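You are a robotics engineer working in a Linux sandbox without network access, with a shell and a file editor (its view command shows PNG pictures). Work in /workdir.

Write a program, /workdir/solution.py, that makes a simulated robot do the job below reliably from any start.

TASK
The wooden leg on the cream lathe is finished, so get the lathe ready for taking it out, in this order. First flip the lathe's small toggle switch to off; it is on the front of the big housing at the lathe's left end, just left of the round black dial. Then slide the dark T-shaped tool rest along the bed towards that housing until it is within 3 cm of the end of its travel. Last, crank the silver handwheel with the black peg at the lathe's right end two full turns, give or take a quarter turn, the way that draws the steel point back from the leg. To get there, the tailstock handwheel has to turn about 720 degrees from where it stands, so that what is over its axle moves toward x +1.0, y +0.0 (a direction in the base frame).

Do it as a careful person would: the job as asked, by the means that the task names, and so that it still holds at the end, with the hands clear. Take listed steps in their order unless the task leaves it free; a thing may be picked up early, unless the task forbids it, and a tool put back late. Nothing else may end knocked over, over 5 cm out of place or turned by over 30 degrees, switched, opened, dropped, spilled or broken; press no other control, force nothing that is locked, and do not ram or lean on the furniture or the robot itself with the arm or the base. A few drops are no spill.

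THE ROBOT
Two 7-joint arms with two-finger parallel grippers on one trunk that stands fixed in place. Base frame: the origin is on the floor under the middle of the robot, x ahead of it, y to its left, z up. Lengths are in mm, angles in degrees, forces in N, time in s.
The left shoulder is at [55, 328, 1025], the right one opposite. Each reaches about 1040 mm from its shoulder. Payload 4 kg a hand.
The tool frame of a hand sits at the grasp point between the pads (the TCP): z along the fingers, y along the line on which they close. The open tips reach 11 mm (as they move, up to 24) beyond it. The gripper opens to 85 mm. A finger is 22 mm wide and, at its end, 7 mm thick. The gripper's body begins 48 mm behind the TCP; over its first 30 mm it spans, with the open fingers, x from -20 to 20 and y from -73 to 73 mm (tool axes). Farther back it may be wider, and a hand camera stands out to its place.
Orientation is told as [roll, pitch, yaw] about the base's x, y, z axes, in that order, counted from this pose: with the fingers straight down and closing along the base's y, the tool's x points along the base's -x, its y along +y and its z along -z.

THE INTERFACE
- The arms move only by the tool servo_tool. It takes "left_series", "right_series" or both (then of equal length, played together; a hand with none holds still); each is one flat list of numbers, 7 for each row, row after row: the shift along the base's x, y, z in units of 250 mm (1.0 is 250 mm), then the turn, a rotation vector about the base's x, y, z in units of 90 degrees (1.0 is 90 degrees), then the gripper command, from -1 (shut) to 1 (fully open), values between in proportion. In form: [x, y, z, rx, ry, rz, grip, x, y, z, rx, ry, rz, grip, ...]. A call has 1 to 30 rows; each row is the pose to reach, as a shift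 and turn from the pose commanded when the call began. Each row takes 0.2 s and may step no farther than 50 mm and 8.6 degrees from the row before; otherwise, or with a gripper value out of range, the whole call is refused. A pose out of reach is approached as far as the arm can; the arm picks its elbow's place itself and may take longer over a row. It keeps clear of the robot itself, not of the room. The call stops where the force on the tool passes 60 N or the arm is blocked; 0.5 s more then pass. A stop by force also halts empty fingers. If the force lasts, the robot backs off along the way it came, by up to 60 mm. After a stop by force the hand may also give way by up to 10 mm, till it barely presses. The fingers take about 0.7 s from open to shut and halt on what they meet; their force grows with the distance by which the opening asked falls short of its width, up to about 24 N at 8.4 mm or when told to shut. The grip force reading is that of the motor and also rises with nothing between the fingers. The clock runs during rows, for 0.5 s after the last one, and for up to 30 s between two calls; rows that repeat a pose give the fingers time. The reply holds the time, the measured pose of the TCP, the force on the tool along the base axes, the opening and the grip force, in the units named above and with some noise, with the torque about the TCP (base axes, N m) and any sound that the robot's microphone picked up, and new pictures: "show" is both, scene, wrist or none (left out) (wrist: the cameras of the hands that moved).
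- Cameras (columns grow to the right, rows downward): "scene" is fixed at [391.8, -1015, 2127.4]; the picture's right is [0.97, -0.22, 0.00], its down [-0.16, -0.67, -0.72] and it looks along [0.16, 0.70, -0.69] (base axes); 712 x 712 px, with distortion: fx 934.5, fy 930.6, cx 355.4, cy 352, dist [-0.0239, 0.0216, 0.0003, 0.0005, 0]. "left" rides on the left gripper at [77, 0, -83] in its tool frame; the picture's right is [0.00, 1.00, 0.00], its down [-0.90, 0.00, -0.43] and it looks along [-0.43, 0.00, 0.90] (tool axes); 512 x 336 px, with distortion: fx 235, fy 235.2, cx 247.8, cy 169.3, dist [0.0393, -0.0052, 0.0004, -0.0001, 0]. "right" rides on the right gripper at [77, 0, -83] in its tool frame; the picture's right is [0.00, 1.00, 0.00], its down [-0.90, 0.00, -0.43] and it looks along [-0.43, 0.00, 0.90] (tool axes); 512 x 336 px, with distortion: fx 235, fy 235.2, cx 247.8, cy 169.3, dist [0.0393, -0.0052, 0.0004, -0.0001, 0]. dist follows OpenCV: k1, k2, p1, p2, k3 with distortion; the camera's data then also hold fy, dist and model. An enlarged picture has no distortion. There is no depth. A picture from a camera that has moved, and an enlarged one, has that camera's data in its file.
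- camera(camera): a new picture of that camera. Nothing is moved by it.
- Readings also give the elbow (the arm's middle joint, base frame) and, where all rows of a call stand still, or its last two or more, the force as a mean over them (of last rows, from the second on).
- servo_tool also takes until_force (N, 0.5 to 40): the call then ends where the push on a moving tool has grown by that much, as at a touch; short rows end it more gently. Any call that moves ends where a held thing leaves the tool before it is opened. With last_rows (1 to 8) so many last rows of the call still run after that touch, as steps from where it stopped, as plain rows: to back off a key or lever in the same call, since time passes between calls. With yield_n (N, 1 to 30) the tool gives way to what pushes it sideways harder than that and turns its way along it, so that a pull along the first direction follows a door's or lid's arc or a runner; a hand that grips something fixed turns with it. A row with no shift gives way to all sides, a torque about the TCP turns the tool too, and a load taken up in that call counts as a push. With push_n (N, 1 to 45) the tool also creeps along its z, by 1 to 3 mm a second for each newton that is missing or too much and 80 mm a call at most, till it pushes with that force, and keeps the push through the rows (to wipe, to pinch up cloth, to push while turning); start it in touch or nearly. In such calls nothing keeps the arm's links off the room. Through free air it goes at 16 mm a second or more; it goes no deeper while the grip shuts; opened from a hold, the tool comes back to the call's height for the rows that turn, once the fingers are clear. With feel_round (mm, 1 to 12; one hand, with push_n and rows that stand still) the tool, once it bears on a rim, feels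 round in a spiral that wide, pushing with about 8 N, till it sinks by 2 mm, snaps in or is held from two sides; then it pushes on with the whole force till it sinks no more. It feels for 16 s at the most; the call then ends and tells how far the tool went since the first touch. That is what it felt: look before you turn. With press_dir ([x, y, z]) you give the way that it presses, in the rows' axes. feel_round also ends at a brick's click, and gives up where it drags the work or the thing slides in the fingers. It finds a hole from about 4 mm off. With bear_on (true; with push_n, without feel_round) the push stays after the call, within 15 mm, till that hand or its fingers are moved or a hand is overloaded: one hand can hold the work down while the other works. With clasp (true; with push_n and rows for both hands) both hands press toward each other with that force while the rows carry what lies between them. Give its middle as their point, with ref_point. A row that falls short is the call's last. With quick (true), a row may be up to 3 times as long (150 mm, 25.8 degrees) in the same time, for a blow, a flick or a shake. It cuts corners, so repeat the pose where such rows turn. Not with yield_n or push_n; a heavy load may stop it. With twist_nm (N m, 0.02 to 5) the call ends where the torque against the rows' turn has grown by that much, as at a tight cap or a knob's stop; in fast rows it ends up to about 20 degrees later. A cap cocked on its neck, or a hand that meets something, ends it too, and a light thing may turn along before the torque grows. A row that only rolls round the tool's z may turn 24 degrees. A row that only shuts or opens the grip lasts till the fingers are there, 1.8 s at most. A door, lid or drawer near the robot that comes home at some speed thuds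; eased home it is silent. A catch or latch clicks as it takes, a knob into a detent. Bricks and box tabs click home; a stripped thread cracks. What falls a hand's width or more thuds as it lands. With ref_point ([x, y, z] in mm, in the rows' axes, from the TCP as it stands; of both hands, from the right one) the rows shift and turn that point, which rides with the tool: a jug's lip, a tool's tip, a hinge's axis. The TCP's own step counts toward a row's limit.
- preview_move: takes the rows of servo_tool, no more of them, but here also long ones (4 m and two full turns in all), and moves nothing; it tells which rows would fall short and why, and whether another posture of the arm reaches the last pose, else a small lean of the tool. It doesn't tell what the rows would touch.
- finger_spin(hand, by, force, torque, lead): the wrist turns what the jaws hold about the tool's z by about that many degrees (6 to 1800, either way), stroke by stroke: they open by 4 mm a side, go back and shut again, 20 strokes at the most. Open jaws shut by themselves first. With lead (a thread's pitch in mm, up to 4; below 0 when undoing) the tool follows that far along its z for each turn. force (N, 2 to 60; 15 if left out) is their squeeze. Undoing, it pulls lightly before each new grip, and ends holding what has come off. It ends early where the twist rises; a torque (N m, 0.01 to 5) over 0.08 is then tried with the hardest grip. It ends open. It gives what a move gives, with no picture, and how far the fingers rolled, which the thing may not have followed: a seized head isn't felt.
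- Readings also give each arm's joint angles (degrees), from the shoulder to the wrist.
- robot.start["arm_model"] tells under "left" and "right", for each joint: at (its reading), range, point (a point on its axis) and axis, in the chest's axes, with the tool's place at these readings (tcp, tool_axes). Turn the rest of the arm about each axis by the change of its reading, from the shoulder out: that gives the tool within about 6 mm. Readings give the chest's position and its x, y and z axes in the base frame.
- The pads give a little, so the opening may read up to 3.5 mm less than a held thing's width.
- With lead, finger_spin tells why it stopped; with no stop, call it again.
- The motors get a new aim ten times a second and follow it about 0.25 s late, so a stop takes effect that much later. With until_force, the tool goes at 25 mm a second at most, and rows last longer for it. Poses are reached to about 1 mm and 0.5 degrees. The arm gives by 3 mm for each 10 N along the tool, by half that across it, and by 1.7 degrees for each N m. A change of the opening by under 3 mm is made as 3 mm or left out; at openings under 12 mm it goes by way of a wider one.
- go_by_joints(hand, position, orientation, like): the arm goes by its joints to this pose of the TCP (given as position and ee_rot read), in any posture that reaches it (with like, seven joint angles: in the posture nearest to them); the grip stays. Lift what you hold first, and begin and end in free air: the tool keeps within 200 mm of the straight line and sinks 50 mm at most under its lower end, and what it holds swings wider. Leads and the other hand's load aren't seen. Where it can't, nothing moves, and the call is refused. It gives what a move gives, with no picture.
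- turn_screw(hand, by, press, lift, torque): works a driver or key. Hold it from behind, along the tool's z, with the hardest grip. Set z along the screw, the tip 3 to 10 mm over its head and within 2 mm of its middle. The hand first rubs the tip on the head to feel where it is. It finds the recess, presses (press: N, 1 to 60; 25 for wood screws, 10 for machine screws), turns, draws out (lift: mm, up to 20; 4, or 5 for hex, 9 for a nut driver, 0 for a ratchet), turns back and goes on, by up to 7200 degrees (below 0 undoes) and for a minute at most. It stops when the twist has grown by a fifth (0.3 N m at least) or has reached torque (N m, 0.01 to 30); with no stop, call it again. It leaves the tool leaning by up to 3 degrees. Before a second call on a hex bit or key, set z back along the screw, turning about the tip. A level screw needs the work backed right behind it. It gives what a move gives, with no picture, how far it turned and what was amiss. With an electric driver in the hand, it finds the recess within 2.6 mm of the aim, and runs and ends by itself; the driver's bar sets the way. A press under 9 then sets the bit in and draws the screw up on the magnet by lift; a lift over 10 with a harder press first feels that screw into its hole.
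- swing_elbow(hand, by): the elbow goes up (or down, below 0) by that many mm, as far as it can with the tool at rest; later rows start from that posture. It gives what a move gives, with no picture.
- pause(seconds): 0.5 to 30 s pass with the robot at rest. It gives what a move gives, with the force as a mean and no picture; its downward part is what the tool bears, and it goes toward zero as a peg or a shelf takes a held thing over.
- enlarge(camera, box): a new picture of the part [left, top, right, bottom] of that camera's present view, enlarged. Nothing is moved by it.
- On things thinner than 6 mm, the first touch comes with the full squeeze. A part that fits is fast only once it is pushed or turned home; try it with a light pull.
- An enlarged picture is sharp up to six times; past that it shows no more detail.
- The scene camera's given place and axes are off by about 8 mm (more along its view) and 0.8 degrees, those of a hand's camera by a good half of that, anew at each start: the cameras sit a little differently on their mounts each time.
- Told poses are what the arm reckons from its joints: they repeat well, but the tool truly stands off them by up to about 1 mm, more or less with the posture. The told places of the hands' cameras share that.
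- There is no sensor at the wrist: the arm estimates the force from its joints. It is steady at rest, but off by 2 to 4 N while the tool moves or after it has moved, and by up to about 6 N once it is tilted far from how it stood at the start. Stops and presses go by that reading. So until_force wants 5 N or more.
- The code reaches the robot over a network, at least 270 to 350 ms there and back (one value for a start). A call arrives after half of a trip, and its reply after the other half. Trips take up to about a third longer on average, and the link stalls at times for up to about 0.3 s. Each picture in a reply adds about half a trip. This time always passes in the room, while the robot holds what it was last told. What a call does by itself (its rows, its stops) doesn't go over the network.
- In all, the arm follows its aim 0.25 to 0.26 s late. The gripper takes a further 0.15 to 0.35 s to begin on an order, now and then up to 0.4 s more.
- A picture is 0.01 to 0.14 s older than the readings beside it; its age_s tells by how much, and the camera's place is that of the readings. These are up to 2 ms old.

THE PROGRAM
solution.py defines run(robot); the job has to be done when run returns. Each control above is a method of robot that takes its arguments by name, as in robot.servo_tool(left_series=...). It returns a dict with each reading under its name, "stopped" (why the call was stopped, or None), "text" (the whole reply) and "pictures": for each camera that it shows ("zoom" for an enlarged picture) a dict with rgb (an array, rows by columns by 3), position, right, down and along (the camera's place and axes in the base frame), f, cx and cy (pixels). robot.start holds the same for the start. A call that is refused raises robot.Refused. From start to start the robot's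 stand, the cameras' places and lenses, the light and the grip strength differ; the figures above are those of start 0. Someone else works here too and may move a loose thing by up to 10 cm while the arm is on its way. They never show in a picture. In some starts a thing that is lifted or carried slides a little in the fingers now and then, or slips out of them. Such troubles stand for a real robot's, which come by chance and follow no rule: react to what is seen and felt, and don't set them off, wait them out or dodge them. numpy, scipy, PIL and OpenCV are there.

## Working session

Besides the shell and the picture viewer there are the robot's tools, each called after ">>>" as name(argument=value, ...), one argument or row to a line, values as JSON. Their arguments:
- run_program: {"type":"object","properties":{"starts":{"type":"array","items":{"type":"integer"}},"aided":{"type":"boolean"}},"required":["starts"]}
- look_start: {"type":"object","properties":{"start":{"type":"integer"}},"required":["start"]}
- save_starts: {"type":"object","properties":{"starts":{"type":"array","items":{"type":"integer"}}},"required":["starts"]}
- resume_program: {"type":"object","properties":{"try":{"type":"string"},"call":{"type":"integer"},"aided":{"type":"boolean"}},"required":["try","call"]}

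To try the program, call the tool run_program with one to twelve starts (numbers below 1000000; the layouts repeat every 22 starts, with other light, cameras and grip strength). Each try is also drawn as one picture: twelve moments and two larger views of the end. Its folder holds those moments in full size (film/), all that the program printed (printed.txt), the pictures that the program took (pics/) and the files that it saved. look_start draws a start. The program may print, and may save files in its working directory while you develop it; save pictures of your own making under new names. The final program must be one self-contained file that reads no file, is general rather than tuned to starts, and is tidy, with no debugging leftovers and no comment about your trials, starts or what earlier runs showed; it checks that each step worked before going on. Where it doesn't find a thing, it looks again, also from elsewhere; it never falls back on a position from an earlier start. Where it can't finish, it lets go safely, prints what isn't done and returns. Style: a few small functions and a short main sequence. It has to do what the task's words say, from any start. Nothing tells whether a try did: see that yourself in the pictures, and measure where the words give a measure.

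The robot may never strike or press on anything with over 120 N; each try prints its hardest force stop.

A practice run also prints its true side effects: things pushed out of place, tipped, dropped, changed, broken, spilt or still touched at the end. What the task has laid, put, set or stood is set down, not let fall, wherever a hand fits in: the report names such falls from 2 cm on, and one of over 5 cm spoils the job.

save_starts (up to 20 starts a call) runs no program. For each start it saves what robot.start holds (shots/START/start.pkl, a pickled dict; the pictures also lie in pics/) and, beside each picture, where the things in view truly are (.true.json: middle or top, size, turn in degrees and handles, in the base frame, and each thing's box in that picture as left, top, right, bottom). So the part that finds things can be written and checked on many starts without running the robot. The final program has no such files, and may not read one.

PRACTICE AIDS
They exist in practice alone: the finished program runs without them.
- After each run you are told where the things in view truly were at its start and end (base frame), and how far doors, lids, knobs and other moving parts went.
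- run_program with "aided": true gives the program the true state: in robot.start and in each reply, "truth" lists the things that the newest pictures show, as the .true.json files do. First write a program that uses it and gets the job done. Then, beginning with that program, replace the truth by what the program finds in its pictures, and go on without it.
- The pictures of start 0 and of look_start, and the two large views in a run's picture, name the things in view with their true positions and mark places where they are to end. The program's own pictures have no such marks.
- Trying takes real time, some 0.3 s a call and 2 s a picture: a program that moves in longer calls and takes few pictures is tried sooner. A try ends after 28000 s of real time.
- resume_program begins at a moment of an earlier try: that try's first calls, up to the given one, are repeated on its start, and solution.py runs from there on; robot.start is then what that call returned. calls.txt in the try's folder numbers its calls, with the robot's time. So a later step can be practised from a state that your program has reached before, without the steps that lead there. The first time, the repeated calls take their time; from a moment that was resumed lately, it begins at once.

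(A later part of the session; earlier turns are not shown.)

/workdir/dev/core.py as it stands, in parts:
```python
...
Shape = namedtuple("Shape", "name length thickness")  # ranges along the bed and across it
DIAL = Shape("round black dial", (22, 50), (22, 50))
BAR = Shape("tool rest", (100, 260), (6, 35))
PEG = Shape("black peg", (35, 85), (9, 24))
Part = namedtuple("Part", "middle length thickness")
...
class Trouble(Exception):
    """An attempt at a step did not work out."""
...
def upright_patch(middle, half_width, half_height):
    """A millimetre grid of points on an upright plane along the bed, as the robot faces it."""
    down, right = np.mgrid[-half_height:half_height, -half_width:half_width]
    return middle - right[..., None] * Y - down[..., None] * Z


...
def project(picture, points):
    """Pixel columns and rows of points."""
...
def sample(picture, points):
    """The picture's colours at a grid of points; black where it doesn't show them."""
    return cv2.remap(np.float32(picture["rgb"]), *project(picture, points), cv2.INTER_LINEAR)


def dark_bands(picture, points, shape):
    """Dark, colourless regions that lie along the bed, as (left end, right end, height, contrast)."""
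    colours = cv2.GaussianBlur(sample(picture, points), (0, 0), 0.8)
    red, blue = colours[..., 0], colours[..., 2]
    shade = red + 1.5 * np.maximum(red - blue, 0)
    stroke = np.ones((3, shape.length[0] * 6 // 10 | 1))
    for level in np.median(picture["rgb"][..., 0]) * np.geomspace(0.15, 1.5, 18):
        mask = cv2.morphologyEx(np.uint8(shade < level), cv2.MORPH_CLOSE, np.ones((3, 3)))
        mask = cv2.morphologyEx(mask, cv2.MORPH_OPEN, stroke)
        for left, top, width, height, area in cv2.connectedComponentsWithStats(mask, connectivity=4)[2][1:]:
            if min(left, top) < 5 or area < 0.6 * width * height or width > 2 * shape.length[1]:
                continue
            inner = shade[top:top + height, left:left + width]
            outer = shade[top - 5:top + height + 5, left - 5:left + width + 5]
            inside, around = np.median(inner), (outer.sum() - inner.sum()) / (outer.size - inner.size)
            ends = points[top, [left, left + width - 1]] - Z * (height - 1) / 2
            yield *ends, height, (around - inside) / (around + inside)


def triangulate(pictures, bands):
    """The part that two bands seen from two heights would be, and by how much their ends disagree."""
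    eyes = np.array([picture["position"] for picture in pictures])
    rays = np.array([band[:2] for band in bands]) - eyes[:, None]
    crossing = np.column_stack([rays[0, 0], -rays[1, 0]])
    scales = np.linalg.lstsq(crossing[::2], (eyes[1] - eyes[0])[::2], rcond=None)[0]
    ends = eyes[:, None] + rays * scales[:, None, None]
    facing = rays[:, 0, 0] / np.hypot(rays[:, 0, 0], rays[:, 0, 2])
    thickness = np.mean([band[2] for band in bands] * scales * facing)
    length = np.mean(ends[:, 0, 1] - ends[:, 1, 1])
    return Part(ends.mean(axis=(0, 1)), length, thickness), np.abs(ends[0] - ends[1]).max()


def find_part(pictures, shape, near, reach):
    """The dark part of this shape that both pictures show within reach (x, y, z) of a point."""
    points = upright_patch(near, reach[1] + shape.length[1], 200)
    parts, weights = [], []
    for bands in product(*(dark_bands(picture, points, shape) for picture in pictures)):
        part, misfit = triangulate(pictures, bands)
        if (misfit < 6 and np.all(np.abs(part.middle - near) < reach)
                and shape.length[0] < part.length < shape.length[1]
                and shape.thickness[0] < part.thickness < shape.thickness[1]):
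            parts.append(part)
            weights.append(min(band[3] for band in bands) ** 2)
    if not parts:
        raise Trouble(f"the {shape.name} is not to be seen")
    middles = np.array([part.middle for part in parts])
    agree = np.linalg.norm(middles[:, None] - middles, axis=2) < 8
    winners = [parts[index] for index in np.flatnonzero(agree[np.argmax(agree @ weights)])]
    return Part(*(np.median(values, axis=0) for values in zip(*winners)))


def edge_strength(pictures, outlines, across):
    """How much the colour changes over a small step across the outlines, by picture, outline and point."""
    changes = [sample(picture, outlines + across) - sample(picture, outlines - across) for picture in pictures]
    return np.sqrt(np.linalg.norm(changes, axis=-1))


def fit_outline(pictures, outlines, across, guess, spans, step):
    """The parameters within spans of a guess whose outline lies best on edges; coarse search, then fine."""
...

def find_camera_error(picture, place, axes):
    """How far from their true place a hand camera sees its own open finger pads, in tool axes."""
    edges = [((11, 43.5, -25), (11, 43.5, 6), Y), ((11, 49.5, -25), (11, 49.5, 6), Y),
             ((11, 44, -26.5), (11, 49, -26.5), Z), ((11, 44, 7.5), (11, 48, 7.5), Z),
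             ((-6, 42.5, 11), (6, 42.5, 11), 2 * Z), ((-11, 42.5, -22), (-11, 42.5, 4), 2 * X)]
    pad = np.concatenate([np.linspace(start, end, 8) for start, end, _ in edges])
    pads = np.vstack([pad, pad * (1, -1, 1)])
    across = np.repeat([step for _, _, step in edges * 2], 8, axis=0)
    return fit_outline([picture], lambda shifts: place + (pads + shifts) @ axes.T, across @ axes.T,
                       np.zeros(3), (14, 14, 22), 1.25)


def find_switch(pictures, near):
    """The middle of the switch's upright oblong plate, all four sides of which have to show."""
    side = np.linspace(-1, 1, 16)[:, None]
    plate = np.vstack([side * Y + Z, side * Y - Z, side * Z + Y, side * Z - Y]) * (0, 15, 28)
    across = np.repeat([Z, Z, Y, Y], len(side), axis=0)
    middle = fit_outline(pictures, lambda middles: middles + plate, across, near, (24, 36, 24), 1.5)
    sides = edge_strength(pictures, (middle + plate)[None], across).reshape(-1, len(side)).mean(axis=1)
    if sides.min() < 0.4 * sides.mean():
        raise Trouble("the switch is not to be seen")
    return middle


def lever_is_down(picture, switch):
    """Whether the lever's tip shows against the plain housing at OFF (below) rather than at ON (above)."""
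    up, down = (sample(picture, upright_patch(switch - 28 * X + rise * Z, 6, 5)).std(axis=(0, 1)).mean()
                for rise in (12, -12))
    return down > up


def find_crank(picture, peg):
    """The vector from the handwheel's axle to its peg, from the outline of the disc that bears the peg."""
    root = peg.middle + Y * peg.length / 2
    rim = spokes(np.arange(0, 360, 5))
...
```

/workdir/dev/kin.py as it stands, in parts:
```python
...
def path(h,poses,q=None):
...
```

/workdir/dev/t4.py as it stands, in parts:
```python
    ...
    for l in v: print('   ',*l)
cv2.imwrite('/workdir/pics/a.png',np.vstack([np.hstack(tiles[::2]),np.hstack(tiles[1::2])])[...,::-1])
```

>>> run_program(
  starts=[1,2,3,8,9,10],
  aided=true,
)

```text
start 1: the program ran to its end; ended at 227 s after 109 calls; force stops 0; side effects: none; picture: runs/012_start1/film.png
truly, at the start (base frame, mm): lathe switch middle [643.0, 560.0, 1009.0], turned to 50.0 degrees (shut 0.0, open 50.0); tool rest middle [702.0, 0.0, 950.0], slid to 0.0 (shut 0.0, open 300.0); tailstock handwheel middle [750.0, -354.0, 1052.0], turned to -0.0 degrees (shut -1080.0, open 60.0); tailstock centre middle [750.0, -205.0, 1050.0], slid to -0.0 (shut -9.0, open 0.0); abrasive block middle [570.0, -520.0, 815.0], turned 0.0 degrees; lathe speed dial middle [654.0, 490.0, 1000.0], turned to 0.0 degrees (shut 0.0, open 180.0)
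truly, at the end (base frame, mm): lathe switch middle [643.0, 560.0, 991.0], turned to -0.0 degrees (shut 0.0, open 50.0); tool rest middle [702.0, 300.0, 950.0], slid to 300.0 (shut 0.0, open 300.0); tailstock handwheel middle [750.0, -354.0, 1052.0], turned to -708.5 degrees (shut -1080.0, open 60.0); lathe speed dial middle [654.0, 490.0, 1000.0], turned to 0.0 degrees (shut 0.0, open 180.0); abrasive block middle [570.0, -520.0, 815.0], turned 0.0 degrees; wax stick middle [570.0, -630.0, 813.0], turned 0.0 degrees
truly, parts that move: lathe switch turns from 0 (shut) to 50 (open) degrees: 50 at the start, -0 to 50 on the way, -0 at the end; tool rest slides from 0 (shut) to 300 (open) mm: 0 at the start, 0 to 300 on the way, 300 at the end; tailstock handwheel turns from -1080 (shut) to 60 (open) degrees: -0 at the start, -708.5 to -0 on the way, -708.5 at the end; tailstock centre slides from -9 (shut) to 0 (open) mm: -0 at the start, -5.9 to -0 on the way, -5.9 at the end; lathe speed dial turns from 0 (shut) to 180 (open) degrees: 0 at the start, 0 to 0 on the way, 0 at the end; turned leg turns from 0 (shut) to 360 (open) degrees: 139474 at the start, 139474 to 209854 on the way, 209854 at the end; lathe blast gate slides from 0 (shut) to 80 (open) mm: 0 at the start, 0 to 0 on the way, 0 at the end; dust extractor switch turns from 0 (shut) to 50 (open) degrees: -0 at the start, -0 to -0 on the way, -0 at the end
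Attempt failed: the switch is not to be seen
Done: switch the lathe off
Done: slide the tool rest to the housing
Done: crank the handwheel two turns back

start 2: the program ran to its end; ended at 226 s after 109 calls; force stops 0; side effects: none; picture: runs/012_start2/film.png
truly, at the start (base frame, mm): lathe switch middle [643.0, 510.0, 1009.0], turned to 50.0 degrees (shut 0.0, open 50.0); tool rest middle [702.0, -50.0, 950.0], slid to 0.0 (shut 0.0, open 300.0); tailstock handwheel middle [750.0, -404.0, 1052.0], turned to -0.0 degrees (shut -1080.0, open 60.0); lathe speed dial middle [654.0, 440.0, 1000.0], turned to 0.0 degrees (shut 0.0, open 180.0); tailstock centre middle [750.0, -255.0, 1050.0], slid to -0.0 (shut -9.0, open 0.0); abrasive block middle [570.0, -570.0, 815.0], turned 0.0 degrees
truly, at the end (base frame, mm): lathe switch middle [643.0, 510.0, 991.0], turned to -0.0 degrees (shut 0.0, open 50.0); tool rest middle [702.0, 250.0, 950.0], slid to 300.0 (shut 0.0, open 300.0); tailstock handwheel middle [750.0, -404.0, 1052.0], turned to -707.2 degrees (shut -1080.0, open 60.0); lathe speed dial middle [654.0, 440.0, 1000.0], turned to 0.0 degrees (shut 0.0, open 180.0); abrasive block middle [570.0, -570.0, 815.0], turned 0.0 degrees; wax stick middle [570.0, -680.0, 813.0], turned 0.0 degrees; tailstock centre middle [750.0, -260.0, 1050.0], slid to -5.9 (shut -9.0, open 0.0)
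truly, parts that move: lathe switch turns from 0 (shut) to 50 (open) degrees: 50 at the start, -0 to 50 on the way, -0 at the end; tool rest slides from 0 (shut) to 300 (open) mm: 0 at the start, 0 to 300 on the way, 300 at the end; tailstock handwheel turns from -1080 (shut) to 60 (open) degrees: -0 at the start, -707.2 to -0 on the way, -707.2 at the end; lathe speed dial turns from 0 (shut) to 180 (open) degrees: 0 at the start, 0 to 0 on the way, 0 at the end; tailstock centre slides from -9 (shut) to 0 (open) mm: -0 at the start, -5.9 to -0 on the way, -5.9 at the end; turned leg turns from 0 (shut) to 360 (open) degrees: 205174 at the start, 205174 to 205174 on the way, 205174 at the end
Attempt failed: the switch is not to be seen
Done: switch the lathe off
Done: slide the tool rest to the housing
Done: crank the handwheel two turns back

start 3: the program ran to its end; ended at 213 s after 97 calls; force stops 0; side effects: none; picture: runs/012_start3/film.png
truly, at the start (base frame, mm): lathe switch middle [643.0, 460.0, 1009.0], turned to 50.0 degrees (shut 0.0, open 50.0); tool rest middle [702.0, -100.0, 950.0], slid to 0.0 (shut 0.0, open 300.0); tailstock handwheel middle [750.0, -454.0, 1052.0], turned to -0.0 degrees (shut -1080.0, open 60.0); lathe speed dial middle [654.0, 390.0, 1000.0], turned to 0.0 degrees (shut 0.0, open 180.0); tailstock centre middle [750.0, -305.0, 1050.0], slid to -0.0 (shut -9.0, open 0.0)
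truly, at the end (base frame, mm): lathe switch middle [643.0, 460.0, 991.0], turned to -0.0 degrees (shut 0.0, open 50.0); tool rest middle [702.0, 200.0, 950.0], slid to 300.0 (shut 0.0, open 300.0); tailstock handwheel middle [750.0, -454.0, 1052.0], turned to -708.7 degrees (shut -1080.0, open 60.0); lathe speed dial middle [654.0, 390.0, 1000.0], turned to 0.0 degrees (shut 0.0, open 180.0); abrasive block middle [570.0, -620.0, 815.0], turned 0.0 degrees; tailstock centre middle [750.0, -310.0, 1050.0], slid to -5.9 (shut -9.0, open 0.0); wax stick middle [570.0, -730.0, 813.0], turned 0.0 degrees
truly, parts that move: lathe switch turns from 0 (shut) to 50 (open) degrees: 50 at the start, -0 to 50 on the way, -0 at the end; tool rest slides from 0 (shut) to 300 (open) mm: 0 at the start, 0 to 300 on the way, 300 at the end; tailstock handwheel turns from -1080 (shut) to 60 (open) degrees: -0 at the start, -708.7 to -0 on the way, -708.7 at the end; lathe speed dial turns from 0 (shut) to 180 (open) degrees: 0 at the start, 0 to 0 on the way, 0 at the end; tailstock centre slides from -9 (shut) to 0 (open) mm: -0 at the start, -5.9 to -0 on the way, -5.9 at the end; turned leg turns from 0 (shut) to 360 (open) degrees: 109354 at the start, 109354 to 157954 on the way, 157954 at the end
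Done: switch the lathe off
Done: slide the tool rest to the housing
Done: crank the handwheel two turns back

start 8: the program ran to its end; ended at 213 s after 97 calls; force stops 0; side effects: none; picture: runs/012_start8/film.png
truly, at the start (base frame, mm): lathe switch middle [643.0, 510.0, 1009.0], turned to 50.0 degrees (shut 0.0, open 50.0); tool rest middle [702.0, -50.0, 950.0], slid to 0.0 (shut 0.0, open 300.0); tailstock handwheel middle [750.0, -404.0, 1052.0], turned to -0.0 degrees (shut -1080.0, open 60.0); lathe speed dial middle [654.0, 440.0, 1000.0], turned to 0.0 degrees (shut 0.0, open 180.0); tailstock centre middle [750.0, -255.0, 1050.0], slid to -0.0 (shut -9.0, open 0.0); abrasive block middle [570.0, -570.0, 815.0], turned 0.0 degrees
truly, at the end (base frame, mm): lathe switch middle [643.0, 510.0, 991.0], turned to -0.0 degrees (shut 0.0, open 50.0); tool rest middle [702.0, 250.0, 950.0], slid to 300.0 (shut 0.0, open 300.0); tailstock handwheel middle [750.0, -404.0, 1052.0], turned to -714.3 degrees (shut -1080.0, open 60.0); lathe speed dial middle [654.0, 440.0, 1000.0], turned to 0.0 degrees (shut 0.0, open 180.0); abrasive block middle [570.0, -570.0, 815.0], turned 0.0 degrees; wax stick middle [570.0, -680.0, 813.0], turned 0.0 degrees; tailstock centre middle [750.0, -260.0, 1050.0], slid to -6.0 (shut -9.0, open 0.0)
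truly, parts that move: lathe switch turns from 0 (shut) to 50 (open) degrees: 50 at the start, -0 to 50 on the way, -0 at the end; tool rest slides from 0 (shut) to 300 (open) mm: 0 at the start, 0 to 300 on the way, 300 at the end; tailstock handwheel turns from -1080 (shut) to 60 (open) degrees: -0 at the start, -714.3 to -0 on the way, -714.3 at the end; lathe speed dial turns from 0 (shut) to 180 (open) degrees: 0 at the start, 0 to 0 on the way, 0 at the end; tailstock centre slides from -9 (shut) to 0 (open) mm: -0 at the start, -6 to -0 on the way, -6 at the end; turned leg turns from 0 (shut) to 360 (open) degrees: 141334 at the start, 141334 to 150874 on the way, 150874 at the end
Done: switch the lathe off
Done: slide the tool rest to the housing
Done: crank the handwheel two turns back

start 9: the program ran to its end; ended at 207 s after 97 calls; force stops 0; side effects: none; picture: runs/012_start9/film.png
truly, at the start (base frame, mm): lathe switch middle [643.0, 460.0, 1009.0], turned to 50.0 degrees (shut 0.0, open 50.0); tool rest middle [702.0, -100.0, 950.0], slid to 0.0 (shut 0.0, open 300.0); tailstock handwheel middle [750.0, -454.0, 1052.0], turned to -0.0 degrees (shut -1080.0, open 60.0); lathe speed dial middle [654.0, 390.0, 1000.0], turned to 0.0 degrees (shut 0.0, open 180.0); tailstock centre middle [750.0, -305.0, 1050.0], slid to -0.0 (shut -9.0, open 0.0)
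truly, at the end (base frame, mm): lathe switch middle [643.0, 460.0, 991.0], turned to -0.0 degrees (shut 0.0, open 50.0); tool rest middle [702.0, 200.0, 950.0], slid to 300.0 (shut 0.0, open 300.0); tailstock handwheel middle [750.0, -454.0, 1052.0], turned to -716.2 degrees (shut -1080.0, open 60.0); lathe speed dial middle [654.0, 390.0, 1000.0], turned to 0.0 degrees (shut 0.0, open 180.0); abrasive block middle [570.0, -620.0, 815.0], turned 0.0 degrees; tailstock centre middle [750.0, -310.0, 1050.0], slid to -6.0 (shut -9.0, open 0.0)
truly, parts that move: lathe switch turns from 0 (shut) to 50 (open) degrees: 50 at the start, -0 to 50 on the way, -0 at the end; tool rest slides from 0 (shut) to 300 (open) mm: 0 at the start, 0 to 300 on the way, 300 at the end; tailstock handwheel turns from -1080 (shut) to 60 (open) degrees: -0 at the start, -716.2 to -0 on the way, -716.2 at the end; lathe speed dial turns from 0 (shut) to 180 (open) degrees: 0 at the start, 0 to 0 on the way, 0 at the end; tailstock centre slides from -9 (shut) to 0 (open) mm: -0 at the start, -6 to -0 on the way, -6 at the end; turned leg turns from 0 (shut) to 360 (open) degrees: 146014 at the start, 146014 to 146014 on the way, 146014 at the end
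Done: switch the lathe off
Done: slide the tool rest to the housing
Done: crank the handwheel two turns back

start 10: the program ran to its end; ended at 233 s after 121 calls; force stops 0; side effects: none; picture: runs/012_start10/film.png
truly, at the start (base frame, mm): lathe switch middle [643.0, 560.0, 1009.0], turned to 50.0 degrees (shut 0.0, open 50.0); tool rest middle [702.0, 0.0, 950.0], slid to 0.0 (shut 0.0, open 300.0); tailstock handwheel middle [750.0, -354.0, 1052.0], turned to -0.0 degrees (shut -1080.0, open 60.0); tailstock centre middle [750.0, -205.0, 1050.0], slid to -0.0 (shut -9.0, open 0.0); lathe speed dial middle [654.0, 490.0, 1000.0], turned to 0.0 degrees (shut 0.0, open 180.0); abrasive block middle [570.0, -520.0, 815.0], turned 0.0 degrees
truly, at the end (base frame, mm): lathe switch middle [643.0, 560.0, 991.0], turned to -0.0 degrees (shut 0.0, open 50.0); tool rest middle [702.0, 300.0, 950.0], slid to 300.0 (shut 0.0, open 300.0); tailstock handwheel middle [750.0, -354.0, 1052.0], turned to -714.1 degrees (shut -1080.0, open 60.0); lathe speed dial middle [654.0, 490.0, 1000.0], turned to 0.0 degrees (shut 0.0, open 180.0); abrasive block middle [570.0, -520.0, 815.0], turned 0.0 degrees; wax stick middle [570.0, -630.0, 813.0], turned 0.0 degrees
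truly, parts that move: lathe switch turns from 0 (shut) to 50 (open) degrees: 50 at the start, -0 to 50 on the way, -0 at the end; tool rest slides from 0 (shut) to 300 (open) mm: 0 at the start, 0 to 300 on the way, 300 at the end; tailstock handwheel turns from -1080 (shut) to 60 (open) degrees: -0 at the start, -714.1 to -0 on the way, -714.1 at the end; tailstock centre slides from -9 (shut) to 0 (open) mm: -0 at the start, -6 to -0 on the way, -6 at the end; lathe speed dial turns from 0 (shut) to 180 (open) degrees: 0 at the start, 0 to 0 on the way, 0 at the end; turned leg turns from 0 (shut) to 360 (open) degrees: 137674 at the start, 137674 to 248434 on the way, 248434 at the end
Attempt failed: the switch is not to be seen
Attempt failed: the switch is not to be seen
Done: switch the lathe off
Done: slide the tool rest to the housing
Done: crank the handwheel two turns back
```

```bash
cd /workdir/dev; cat > t6.py <<'E'
import glob,pickle,re,sys
import core
from core import *
np.set_printoptions(suppress=True,precision=1,linewidth=200)
SH={0:0,1:100,2:50}
tiles=[]
for d in sorted(glob.glob(sys.argv[1])):
    st=int(d.split('start')[-1]); sw=np.array([662,460+SH[st%3],1000.])
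    L=open(d+'/log.txt').read().split('\n')
    for i,l in enumerate(L):
        m=re.match(r'look (\d+) \(\d+, -5, ',l)
        if not m: continue
        n=int(m[1]); P=[pickle.load(open(f'{d}/v{k:02d}.pkl','rb')) for k in (n-1,n)]
        near=P[0]['target']
        side = np.linspace(-1, 1, 16)[:, None]
        plate = np.vstack([side * Y + Z, side * Y - Z, side * Z + Y, side * Z - Y]) * (0, 15, 28)
        across = np.repeat([Z, Z, Y, Y], len(side), axis=0)
        middle = fit_outline(P, lambda middles: middles + plate, across, near, (24, 36, 24), 1.5)
        sides = edge_strength(P, (middle + plate)[None], across).reshape(-1, len(side)).mean(axis=1)
        print(d[-11:],'near',near-sw,'fit',middle-sw,sides,'%.2f'%(sides.min()/sides.mean()),'err',P[0]['err'])
        if sides.min()<.42*sides.mean() and len(tiles)<4:
            T=[]
            for p in P:
                im=cv2.resize(p['rgb'],None,fx=2,fy=2,interpolation=cv2.INTER_CUBIC)
                for u,v in zip(*project(p,middle+plate)): cv2.circle(im,(int(2*u+1),int(2*v+1)),1,(0,255,0),-1)
                u,v=[int(2*t) for t in project(p,middle)]; T.append(np.pad(im,((200,200),(200,200),(0,0)))[v:v+400,u+20:u+380])
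            tiles.append(np.vstack(T))
if tiles: cv2.imwrite('/workdir/pics/a.png',np.hstack(tiles)[...,::-1])
E
python3 t6.py '/workdir/runs/012*'
```

```text
/012_start1 near [-4.7  0.4 -1.1] fit [-10.7   6.4   6.4] [10.  12.1  5.1  7.3  5.7  7.2  2.5  4.4] 0.37 err [ 8.2 -0.2 -7.6]
/012_start1 near [-4.2 -0.8 -0.4] fit [-5.3  0.3 -0. ] [ 9.6 12.4  3.8  6.9  7.   7.5  4.1  4.6] 0.55 err [ 8.2 -0.2 -7.6]
012_start10 near [ 6.  -1.9 -3. ] fit [-1.9  0.3  2.3] [9.7 9.1 2.2 7.3 7.9 9.1 4.6 4.9] 0.32 err [ 5.1  1.3 -7. ]
012_start10 near [-0.5  0.3  2. ] fit [-2.8  1.1  3.1] [ 9.6 10.3  2.4  7.1  8.4  9.8  4.4  4.7] 0.34 err [ 5.1  1.3 -7. ]
012_start10 near [-1.1  1.2  0.8] fit [-1.1  0.8  1.5] [10.1  8.5  4.8  6.2  8.  10.5  4.1  4. ] 0.57 err [ 5.1  1.3 -7. ]
/012_start2 near [ 8.4 -4.8 -7.5] fit [-1.8 -0.3 -0.8] [ 8.4 10.3  2.6  6.6  7.3  9.9  4.7  4.5] 0.38 err [ 0.7 -2.1  2.4]
/012_start2 near [-0.8  0.9 -1.6] fit [-0.8 -0.3 -1.6] [8.2 9.3 4.5 5.6 7.  9.7 4.6 4.5] 0.67 err [ 0.7 -2.1  2.4]
/012_start3 near [13.2 -7.  -6.2] fit [ 1.2  1.2 -0.9] [ 6.8 11.1  5.9  5.9  8.3  7.3  5.   4.6] 0.67 err [ 5.1 -0.6  6.8]
/012_start8 near [ 8.1 -3.5 -5.4] fit [ 3.6 -2.3 -5.4] [ 5.2 11.8  4.9  6.1  5.8 10.3  3.3  5.2] 0.50 err [ 4.4  6.3 -2.3]
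/012_start9 near [-0.6  2.7  1.6] fit [0.2 1.2 0.1] [6.  9.2 4.9 5.8 7.9 8.4 5.  5.2] 0.74 err [-0.6  6.3  1.8]
```

View /workdir/pics/a.png

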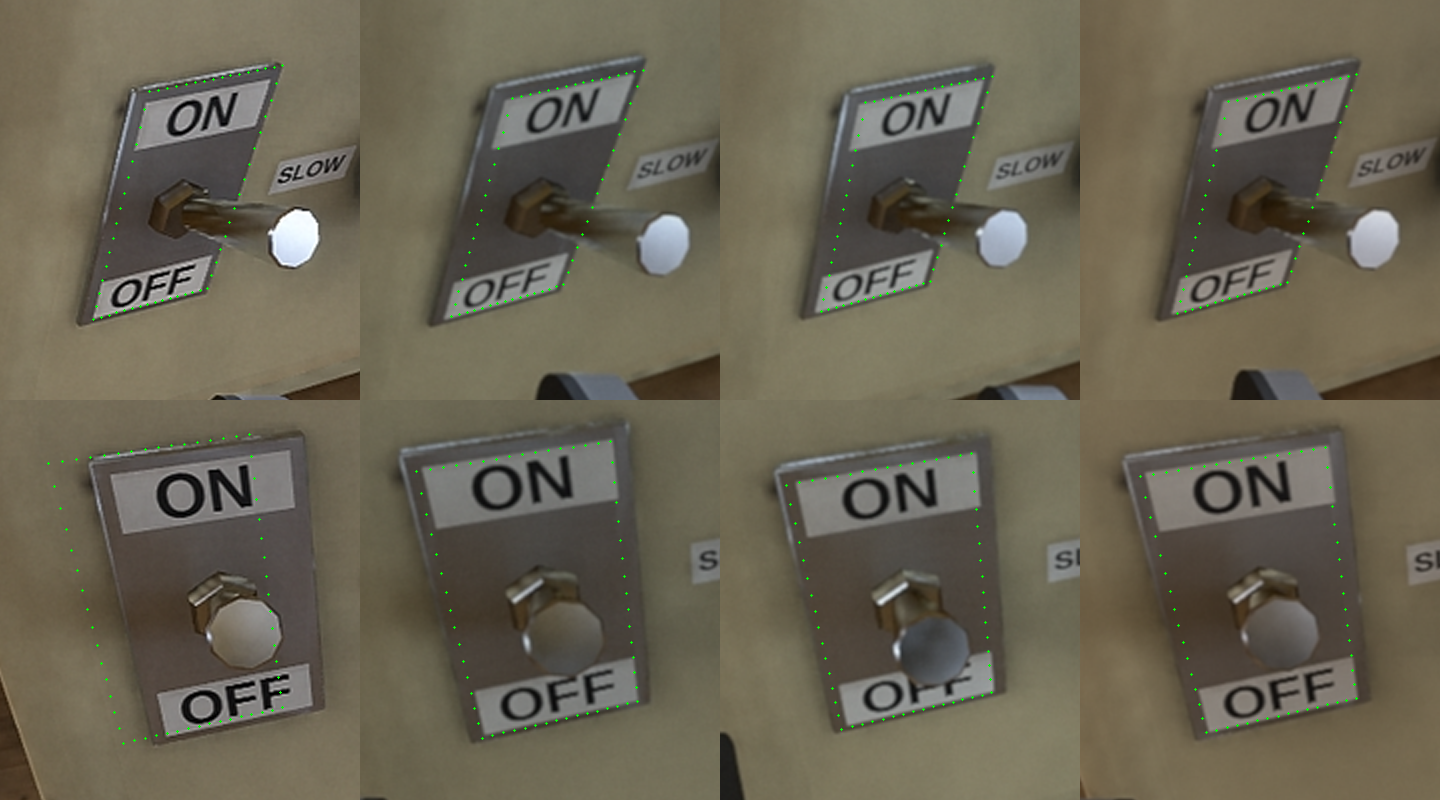

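```bash
cd /workdir/dev; cat > t7.py <<'E'
import glob,pickle,re,sys
from core import *
tiles=[]
for d,sy,ks in (('012_start9',0,(3,4)),('012_start3',0,(3,4)),('012_start2',50,(3,4))):
  for k in ks:
    p=pickle.load(open(f'/workdir/runs/{d}/v{k:02d}.pkl','rb'))
    dn,rt=np.mgrid[-45:45:.125,-30:30:.25/2*1.0]
    im=np.uint8(sample(p,np.array([662,460+sy,1000.])-rt[...,None]*Y-dn[...,None]*Z))
    for g in range(-40,41,10): cv2.line(im,(0,(g+45)*8),(12,(g+45)*8),(0,255,0))
    for g in range(-20,21,10): cv2.line(im,((g+30)*8,0),((g+30)*8,12),(0,255,0))
    tiles.append(im)
cv2.imwrite('/workdir/pics/a.png',np.hstack(tiles[:4])[...,::-1])
E
python3 t7.py
```

```text
(no output)
```

View /workdir/pics/a.png

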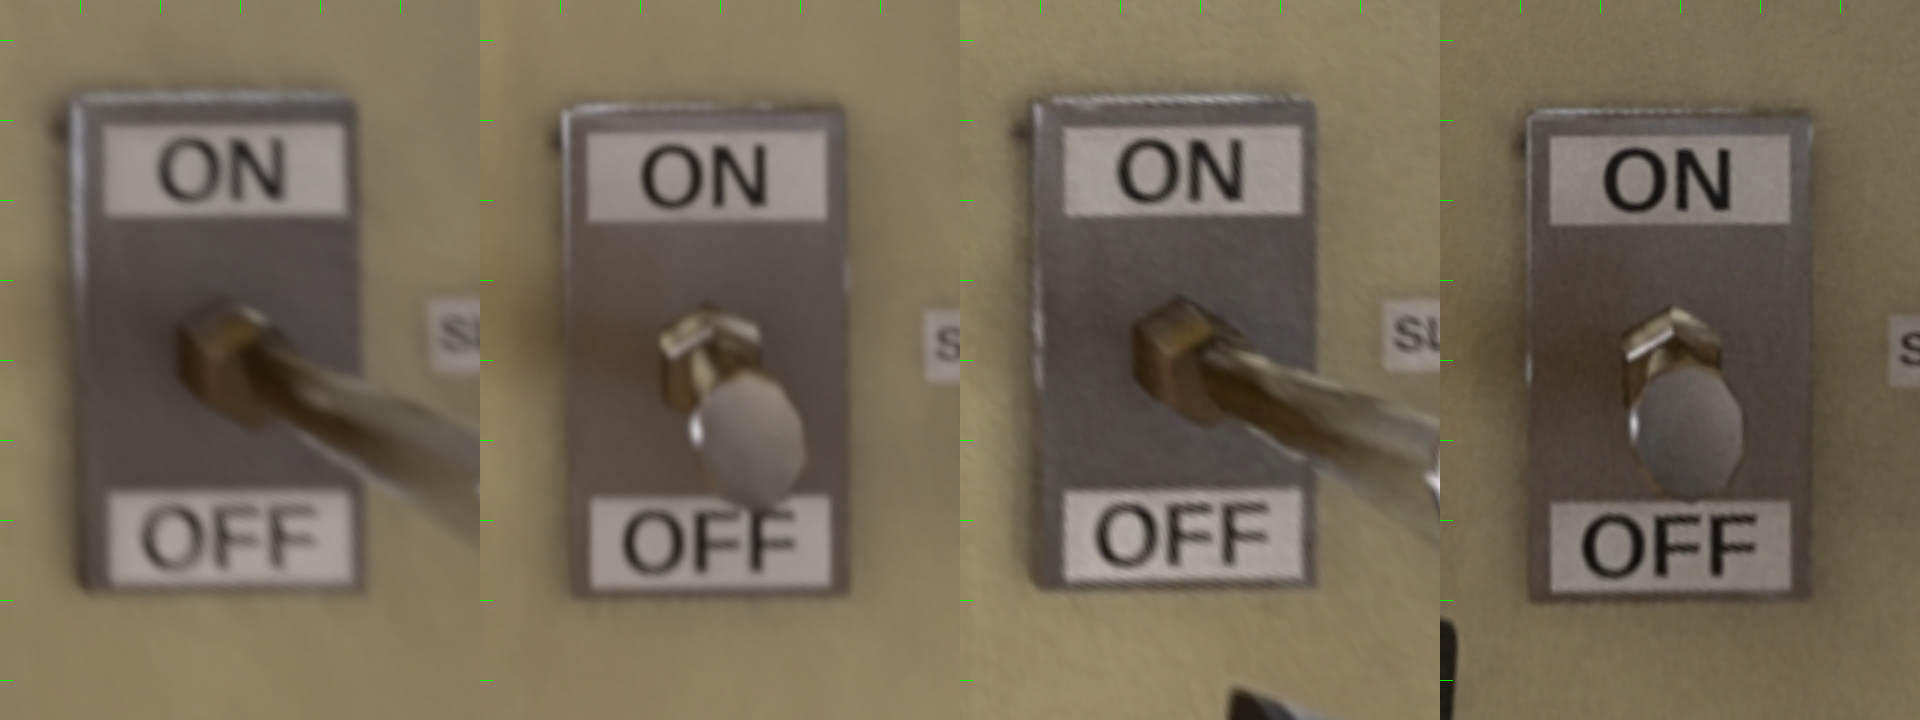

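```bash
cd /workdir/dev; python3 - <<'E'
s=open('core.py').read()
a=s.index('def triangulate('); b=s.index('def find_part(')
s=s[:a]+'''def triangulate(pictures, seen):
    """Slides the points seen in each of two pictures along their lines of sight until their middles meet."""
    eyes = np.array([picture["position"] for picture in pictures])
    rays = np.array(seen) - eyes[:, None]
    first, second = rays.mean(axis=1)
    scales = np.linalg.lstsq(np.column_stack([first, -second]), eyes[1] - eyes[0], rcond=None)[0]
    return eyes[:, None] + rays * scales[:, None, None]


'''+s[b:]
s=s.replace('''as (left end, right end, height, contrast)."""''','''each as two opposite corners and a contrast."""''')
s=s.replace('''            ends = points[top, [left, left + width - 1]] - Z * (height - 1) / 2
            yield *ends, height, (around - inside) / (around + inside)
''','''            yield points[[top, top + height - 1], [left, left + width - 1]], (around - inside) / (around + inside)
''')
s=s.replace('''        part, misfit = triangulate(pictures, bands)
        if (misfit < 6 and np.all(np.abs(part.middle - near) < reach)
''','''        seen, contrasts = zip(*bands)
        corners = triangulate(pictures, seen)
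        part = Part(corners.mean(axis=(0, 1)), *(corners[:, 0] - corners[:, 1]).mean(axis=0)[1:])
        if (np.abs(corners[0] - corners[1])[:, 1].max() < 6 and np.all(np.abs(part.middle - near) < reach)
''')
s=s.replace("weights.append(min(band[3] for band in bands) ** 2)","weights.append(min(contrasts) ** 2)")
s=s.replace('''(22, 50), (22, 50))''','''(22, 50), (22, 56))''').replace("(100, 260), (6, 35))","(100, 260), (6, 40))").replace("(35, 85), (9, 24))","(35, 85), (9, 26))")
a=s.index('def edge_strength('); b=s.index('def find_camera_error(')
s=s[:a]+'''def fit_outline(picture, outlines, across, guess, spans, step):
    """The parameters within spans of a guess whose outline lies best on edges; coarse search, then fine."""
    def edge_strength(batch):
        points = outlines(batch[:, None])
        change = sample(picture, points + across) - sample(picture, points - across)
        return np.sqrt(np.linalg.norm(change, axis=2)).mean(axis=1)

    for _ in range(2):
        trials = guess + np.array(list(product(*(np.arange(-span, span + 1e-6, step) for span in spans))))
        guess = trials[np.concatenate([edge_strength(batch) for batch in np.array_split(trials, 20)]).argmax()]
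        spans, step = np.minimum(spans, step), step / 4
    return guess


'''+s[b:]
s=s.replace("fit_outline([picture],","fit_outline(picture,")
a=s.index('def find_switch('); b=s.index('def lever_is_down(')
s=s[:a]+'''def find_switch(pictures, near):
    """The middle of the switch, known by its dark plate with a pale label at either end."""
    pattern = np.zeros((61, 35), np.float32)
    pattern[2:13, 3:32] = pattern[-13:-2, 3:32] = 1
    pattern = np.pad(pattern, 5, constant_values=0.6)
    points = upright_patch(near, 70, 75)
    seen = []
    for picture in pictures:
        matches = cv2.matchTemplate(sample(picture, points).mean(axis=2), pattern, cv2.TM_CCOEFF_NORMED)
        _, match, _, (left, top) = cv2.minMaxLoc(matches)
        find_switch.m.append(match)
        if match < 0.4:
            raise Trouble("the switch is not to be seen")
        seen.append([points[top + pattern.shape[0] // 2, left + pattern.shape[1] // 2]])
    first, second = triangulate(pictures, seen)[:, 0]
    find_switch.m.append(np.linalg.norm(first - second))
    if np.linalg.norm(first - second) > 6:
        raise Trouble("the two views of the switch disagree")
    return (first + second) / 2


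'''+s[b:]
open('core.py','w').write(s)
E
cat > t6.py <<'E'
import glob,pickle,re,sys,os
import core
from core import *
import vis
np.set_printoptions(suppress=True,precision=2,linewidth=200)
SH={0:0,1:100,2:50}
def tr(P,near):
    find_switch.m=[]
    try: r=find_switch(P,near)
    except Trouble as e: r=np.full(3,np.nan)
    return r,np.array(find_switch.m)
def test(d,P,near,sw):
    r,m=tr(P,near); print(d[-11:],'near',(near-sw).round(),'fit',(r-sw).round(1),m,'| nulls',*[tr(P,near+o)[1] for o in ([0,-110,0],[0,0,90],[0,100,0])],'| far',*[(tr(P,sw+o)[0]-sw).round(1) for o in ([22,0,0],[-22,10,10])])
for d in sorted(glob.glob('/workdir/runs/0*')):
    st=int(d.split('start')[-1]); sw=np.array([662,460+SH[st%3],1000.])
    if os.path.exists(d+'/sw_f0.pkl') and os.path.exists(d+'/dial_c0.pkl'):
        ld=lambda n: pickle.load(open(f'{d}/{n}.pkl','rb')); p=ld('dial_c0'); e=find_camera_error(p,p['tcp'],p['R'])
        P=[ld('sw_f1'),ld('sw_f0')]
        for p in P: p['position']=p['position']-p['R']@e
        test(d,P,sw+[8,3,-5],sw)
    if not os.path.exists(d+'/log.txt'): continue
    for l in open(d+'/log.txt'):
        m=re.match(r'look (\d+) \(\d+, -5, ',l)
        if not m: continue
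        n=int(m[1]); P=[pickle.load(open(f'{d}/v{k:02d}.pkl','rb')) for k in (n-1,n)]
        test(d,P,P[0]['target'],sw)
E
python3 t6.py
```

```text
/007_start1 near [ 8.  3. -5.] fit [-2.5 -0.8 -1. ] [0.45 0.41 1.35] | nulls [0.27] [0.38] [0.31] | far [nan nan nan] [ 4.2 -3.4 -7.2]
/008_start2 near [ 8.  3. -5.] fit [-0.1 -0.3 -2. ] [0.56 0.45 0.81] | nulls [0.5  0.48 3.62] [0.38] [0.23] | far [nan nan nan] [ 5.5 -1.1 -8.4]
/008_start3 near [ 8.  3. -5.] fit [nan nan nan] [0.55 0.38] | nulls [0.5  0.49 0.82] [0.38] [0.2] | far [nan nan nan] [nan nan nan]
/008_start4 near [ 8.  3. -5.] fit [ 0.2  1.8 -1.3] [0.58 0.48 0.04] | nulls [0.49 0.48 3.56] [0.38] [0.22] | far [nan nan nan] [ 5.8 -0.3 -7.8]
/009_start5 near [ 8.  3. -5.] fit [-1.3  0.6 -0.9] [0.55 0.41 1.33] | nulls [0.55 0.49 3.46] [0.37] [0.17] | far [ 0.4 -3.7 -3.7] [-47.3  -3.4  35. ]
/009_start6 near [ 8.  3. -5.] fit [-1.5  1.1  0.3] [0.53 0.42 0.02] | nulls [0.56 0.49 3.65] [0.37] [0.24] | far [nan nan nan] [-52.5   0.5  36.2]
/009_start7 near [ 8.  3. -5.] fit [nan nan nan] [0.52 0.4 ] | nulls [0.56 0.48 3.71] [0.37] [0.24] | far [nan nan nan] [-49.8   0.4  33.7]
/010_start0 near [-0. -1.  1.] fit [ 0.8 -2.6 -1.2] [0.71 0.58 0.26] | nulls [0.54 0.5  3.68] [0.36] [0.25] | far [nan nan nan] [nan nan nan]
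/012_start1 near [-5.  0. -1.] fit [-2.5 -0.7 -1.3] [0.61 0.4  1.34] | nulls [0.53 0.43 0.  ] [0.36] [0.25] | far [nan nan nan] [nan nan nan]
/012_start1 near [-4. -1. -0.] fit [-1.3 -1.  -2.8] [0.6  0.51 1.85] | nulls [0.54 0.5  5.15] [0.36] [0.22] | far [nan nan nan] [ 1.8 -1.8 -9.1]
012_start10 near [ 6. -2. -3.] fit [-0.8  0.7  0.9] [0.57 0.45 1.37] | nulls [0.49 0.49 4.09] [0.36] [0.25] | far [nan nan nan] [nan nan nan]
012_start10 near [-1.  0.  2.] fit [ 2.2 -0.9 -0.9] [0.72 0.6  1.08] | nulls [0.54 0.51 3.8 ] [0.36] [0.23] | far [nan nan nan] [-53.1   5.7  45. ]
012_start10 near [-1.  1.  1.] fit [0.6 0.2 0.3] [0.69 0.48 0.71] | nulls [0.49 0.45 0.49] [0.36] [0.25] | far [nan nan nan] [nan nan nan]
/012_start2 near [ 8. -5. -8.] fit [nan nan nan] [0.54 0.38] | nulls [0.52 0.49 4.3 ] [0.36] [0.22] | far [nan nan nan] [nan nan nan]
/012_start2 near [-1.  1. -2.] fit [ 1.9 -1.4 -3.9] [0.72 0.59 0.26] | nulls [0.54 0.52 3.98] [0.36] [0.22] | far [nan nan nan] [ 1.3  0.1 -6. ]
/012_start3 near [13. -7. -6.] fit [nan nan nan] [0.51 0.39] | nulls [0.51 0.47 2.57] [0.36] [0.24] | far [nan nan nan] [nan nan nan]
/012_start8 near [ 8. -3. -5.] fit [nan nan nan] [0.54 0.37] | nulls [0.47 0.47 1.86] [0.36] [0.24] | far [nan nan nan] [nan nan nan]
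/012_start9 near [-1.  3.  2.] fit [0.5 1.5 0.2] [0.75 0.65 0.55] | nulls [0.52 0.5  3.43] [0.36] [0.26] | far [nan nan nan] [ 1.2  2.8 -4.1]
```

```bash
cd /workdir/dev; python3 - <<'E'
s=open('core.py').read()
a=s.index('def find_switch('); b=s.index('def lever_is_down(')
s=s[:a]+'''def find_switch(pictures, near):
    """The middle of the switch, from the outlines of its plate and of the ON and OFF labels on it."""
    side = np.linspace(-0.9, 0.9, 10)[:, None]
    square = np.vstack([side * Y + Z, side * Y - Z, side * Z + Y, side * Z - Y])
    label = square * (0, 15, 5.6)
    outline = np.vstack([square * (0, 17.5, 30.5), label + 23 * Z, label - 23 * Z])
    across = 0.8 * np.repeat([Z, Z, Y, Y] * 3, len(side), axis=0)
    seen = [[fit_outline(picture, lambda middles: middles + outline, across, near, (21, 30, 24), 1.5)]
            for picture in pictures]
    first, second = triangulate(pictures, seen)[:, 0]
    find_switch.m += [np.linalg.norm(first - second), *np.linalg.norm(np.array(seen)[:,0]-first,axis=1)]
    if max(np.linalg.norm(first - second), np.ptp(seen, axis=0).max() / 4) > 4:
        raise Trouble("the switch is not to be seen")
    return (first + second) / 2


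'''+s[b:]
open('core.py','w').write(s)
E
sed -i 's/\[22,0,0\],\[-22,10,10\]/[18,0,0],[-18,10,10]/' t6.py; time python3 t6.py
```

```text
/007_start1 near [ 8.  3. -5.] fit [ 0.5 -2.1 -1. ] [1.61 1.02 2.45] | nulls [ 5.82  9.05 32.12] [ 1.9  53.27 25.4 ] [38.04 73.16 57.8 ] | far [ 0.4 -2.1 -0.9] [ 0.3 -1.9 -0.8]
/008_start2 near [ 8.  3. -5.] fit [ 0.8 -0.4 -1.2] [0.45 2.35 0.53] | nulls [ 1.25 19.31  7.44] [10.33 20.93 20.63] [ 2.71 77.91 30.95] | far [ 0.7 -0.3 -1. ] [ 0.7 -0.3 -0.9]
/008_start3 near [ 8.  3. -5.] fit [0.3 0.9 0.5] [0.89 2.55 1.64] | nulls [ 3.58 27.2   7.81] [19.11 17.71 43.88] [34.86 51.95 43.19] | far [0.3 0.9 0.6] [0.4 0.8 0.5]
/008_start4 near [ 8.  3. -5.] fit [ 1.   1.  -0.5] [0.46 0.33 2.3 ] | nulls [1.36 1.94 2.78] [18.48 14.66 28.16] [ 2.15 81.93 39.87] | far [ 1.   1.1 -0.4] [ 0.7  1.2 -0.3]
/009_start5 near [ 8.  3. -5.] fit [ 0.4  0.1 -0.6] [1.13 1.06 1.34] | nulls [32.79 53.56 66.78] [ 4.17 22.12 13.84] [18.83 45.08 19.53] | far [ 0.3  0.1 -0.5] [-0.2  0.3 -0. ]
/009_start6 near [ 8.  3. -5.] fit [ 0.4 -0.   0.4] [0.17 1.28 1.14] | nulls [30.18 60.31 63.89] [ 6.69 22.06 19.01] [39.21 16.04 42.17] | far [ 0.7 -0.4  0.2] [ 0.8 -0.5  0.2]
/009_start7 near [ 8.  3. -5.] fit [0.4 0.7 1.1] [0.71 0.74 0.78] | nulls [18.43 63.36 21.42] [ 0.6  18.77 19.09] [33.05 36.02 38.35] | far [0.6 0.7 0.8] [1.2 0.2 0.6]
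/010_start0 near [-0. -1.  1.] fit [-0.  -2.2 -0.8] [0.1  1.35 0.58] | nulls [21.48 34.9  60.01] [2.34 6.76 2.34] [ 7.54 88.25 53.54] | far [ 0.4 -2.3 -0.9] [ 0.3 -2.3 -0.9]
/012_start1 near [-5.  0. -1.] fit [-1.8 -1.3 -2.4] [1.23 1.92 1.37] | nulls [14.63 51.12 29.66] [ 8.61 36.83 24.63] [30.52 30.16 43.22] | far [-2.2 -1.  -1.8] [-1.4 -1.6 -2.6]
/012_start1 near [-4. -1. -0.] fit [-2.3 -0.8 -1.6] [1.36 1.12 1.44] | nulls [ 0.57 45.7  53.58] [ 3.23 21.66 26.56] [ 6.3  66.66 55.26] | far [-2.3 -0.8 -1.7] [-2.2 -0.8 -1.7]
012_start10 near [ 6. -2. -3.] fit [0.3 0.1 0.5] [1.3  1.38 1.56] | nulls [18.55 88.33 25.46] [ 8.97 23.68 18.38] [39.93 49.93 52.02] | far [0.4 0.1 0.5] [ 0.5 -0.   0.3]
012_start10 near [-1.  0.  2.] fit [ 0.6 -0.1  0.4] [0.91 1.96 1.57] | nulls [ 6.61 45.17 60.17] [ 7.88 34.99 23.2 ] [28.29 96.88 66.3 ] | far [ 0.7 -0.   0.4] [ 0.6 -0.2  0.5]
012_start10 near [-1.  1.  1.] fit [ 0.2 -0.1  0.8] [0.91 0.67 0.91] | nulls [15.21 72.32 21.73] [10.71  1.03 29.94] [11.81 68.84 67.19] | far [ 0.4 -0.2  0.6] [ 0.2 -0.1  0.6]
/012_start2 near [ 8. -5. -8.] fit [ 0.6 -0.7 -2.4] [0.51 2.55 2.62] | nulls [18.73 31.95 56.87] [ 9.52 18.53 18.05] [ 6.3  78.44 67.53] | far [ 0.4 -0.7 -2.4] [ 0.5 -0.9 -2.2]
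/012_start2 near [-1.  1. -2.] fit [ 0.6 -0.8 -2.4] [0.26 0.97 2.42] | nulls [23.59 49.67 53.66] [ 8.16 33.08 24.96] [25.45 80.63 63.51] | far [ 0.6 -0.8 -2.5] [ 0.3 -0.6 -2.1]
/012_start3 near [13. -7. -6.] fit [ 0.9  1.1 -0.3] [0.7  0.35 0.99] | nulls [21.37 94.62 67.42] [ 1.42 13.95  8.32] [18.21 78.89 67.01] | far [ 1.1  1.  -0.6] [ 0.8  1.3 -0.2]
/012_start8 near [ 8. -3. -5.] fit [ 0.4  1.3 -1.1] [1.24 2.26 1.39] | nulls [ 9.74 93.61 25.75] [ 6.91 19.99 14.  ] [15.86 98.98 89.95] | far [ 0.2  1.4 -1. ] [ 0.2  1.6 -1.1]
/012_start9 near [-1.  3.  2.] fit [0.4 1.2 0.2] [0.71 1.37 1.15] | nulls [ 5.15 41.72 48.05] [17.11 11.94 40.22] [  7.64 100.71  65.68] | far [0.2 1.2 0.4] [0.4 1.2 0.2]
real	4m11.759s
user	3m9.128s
sys	1m26.619s
```

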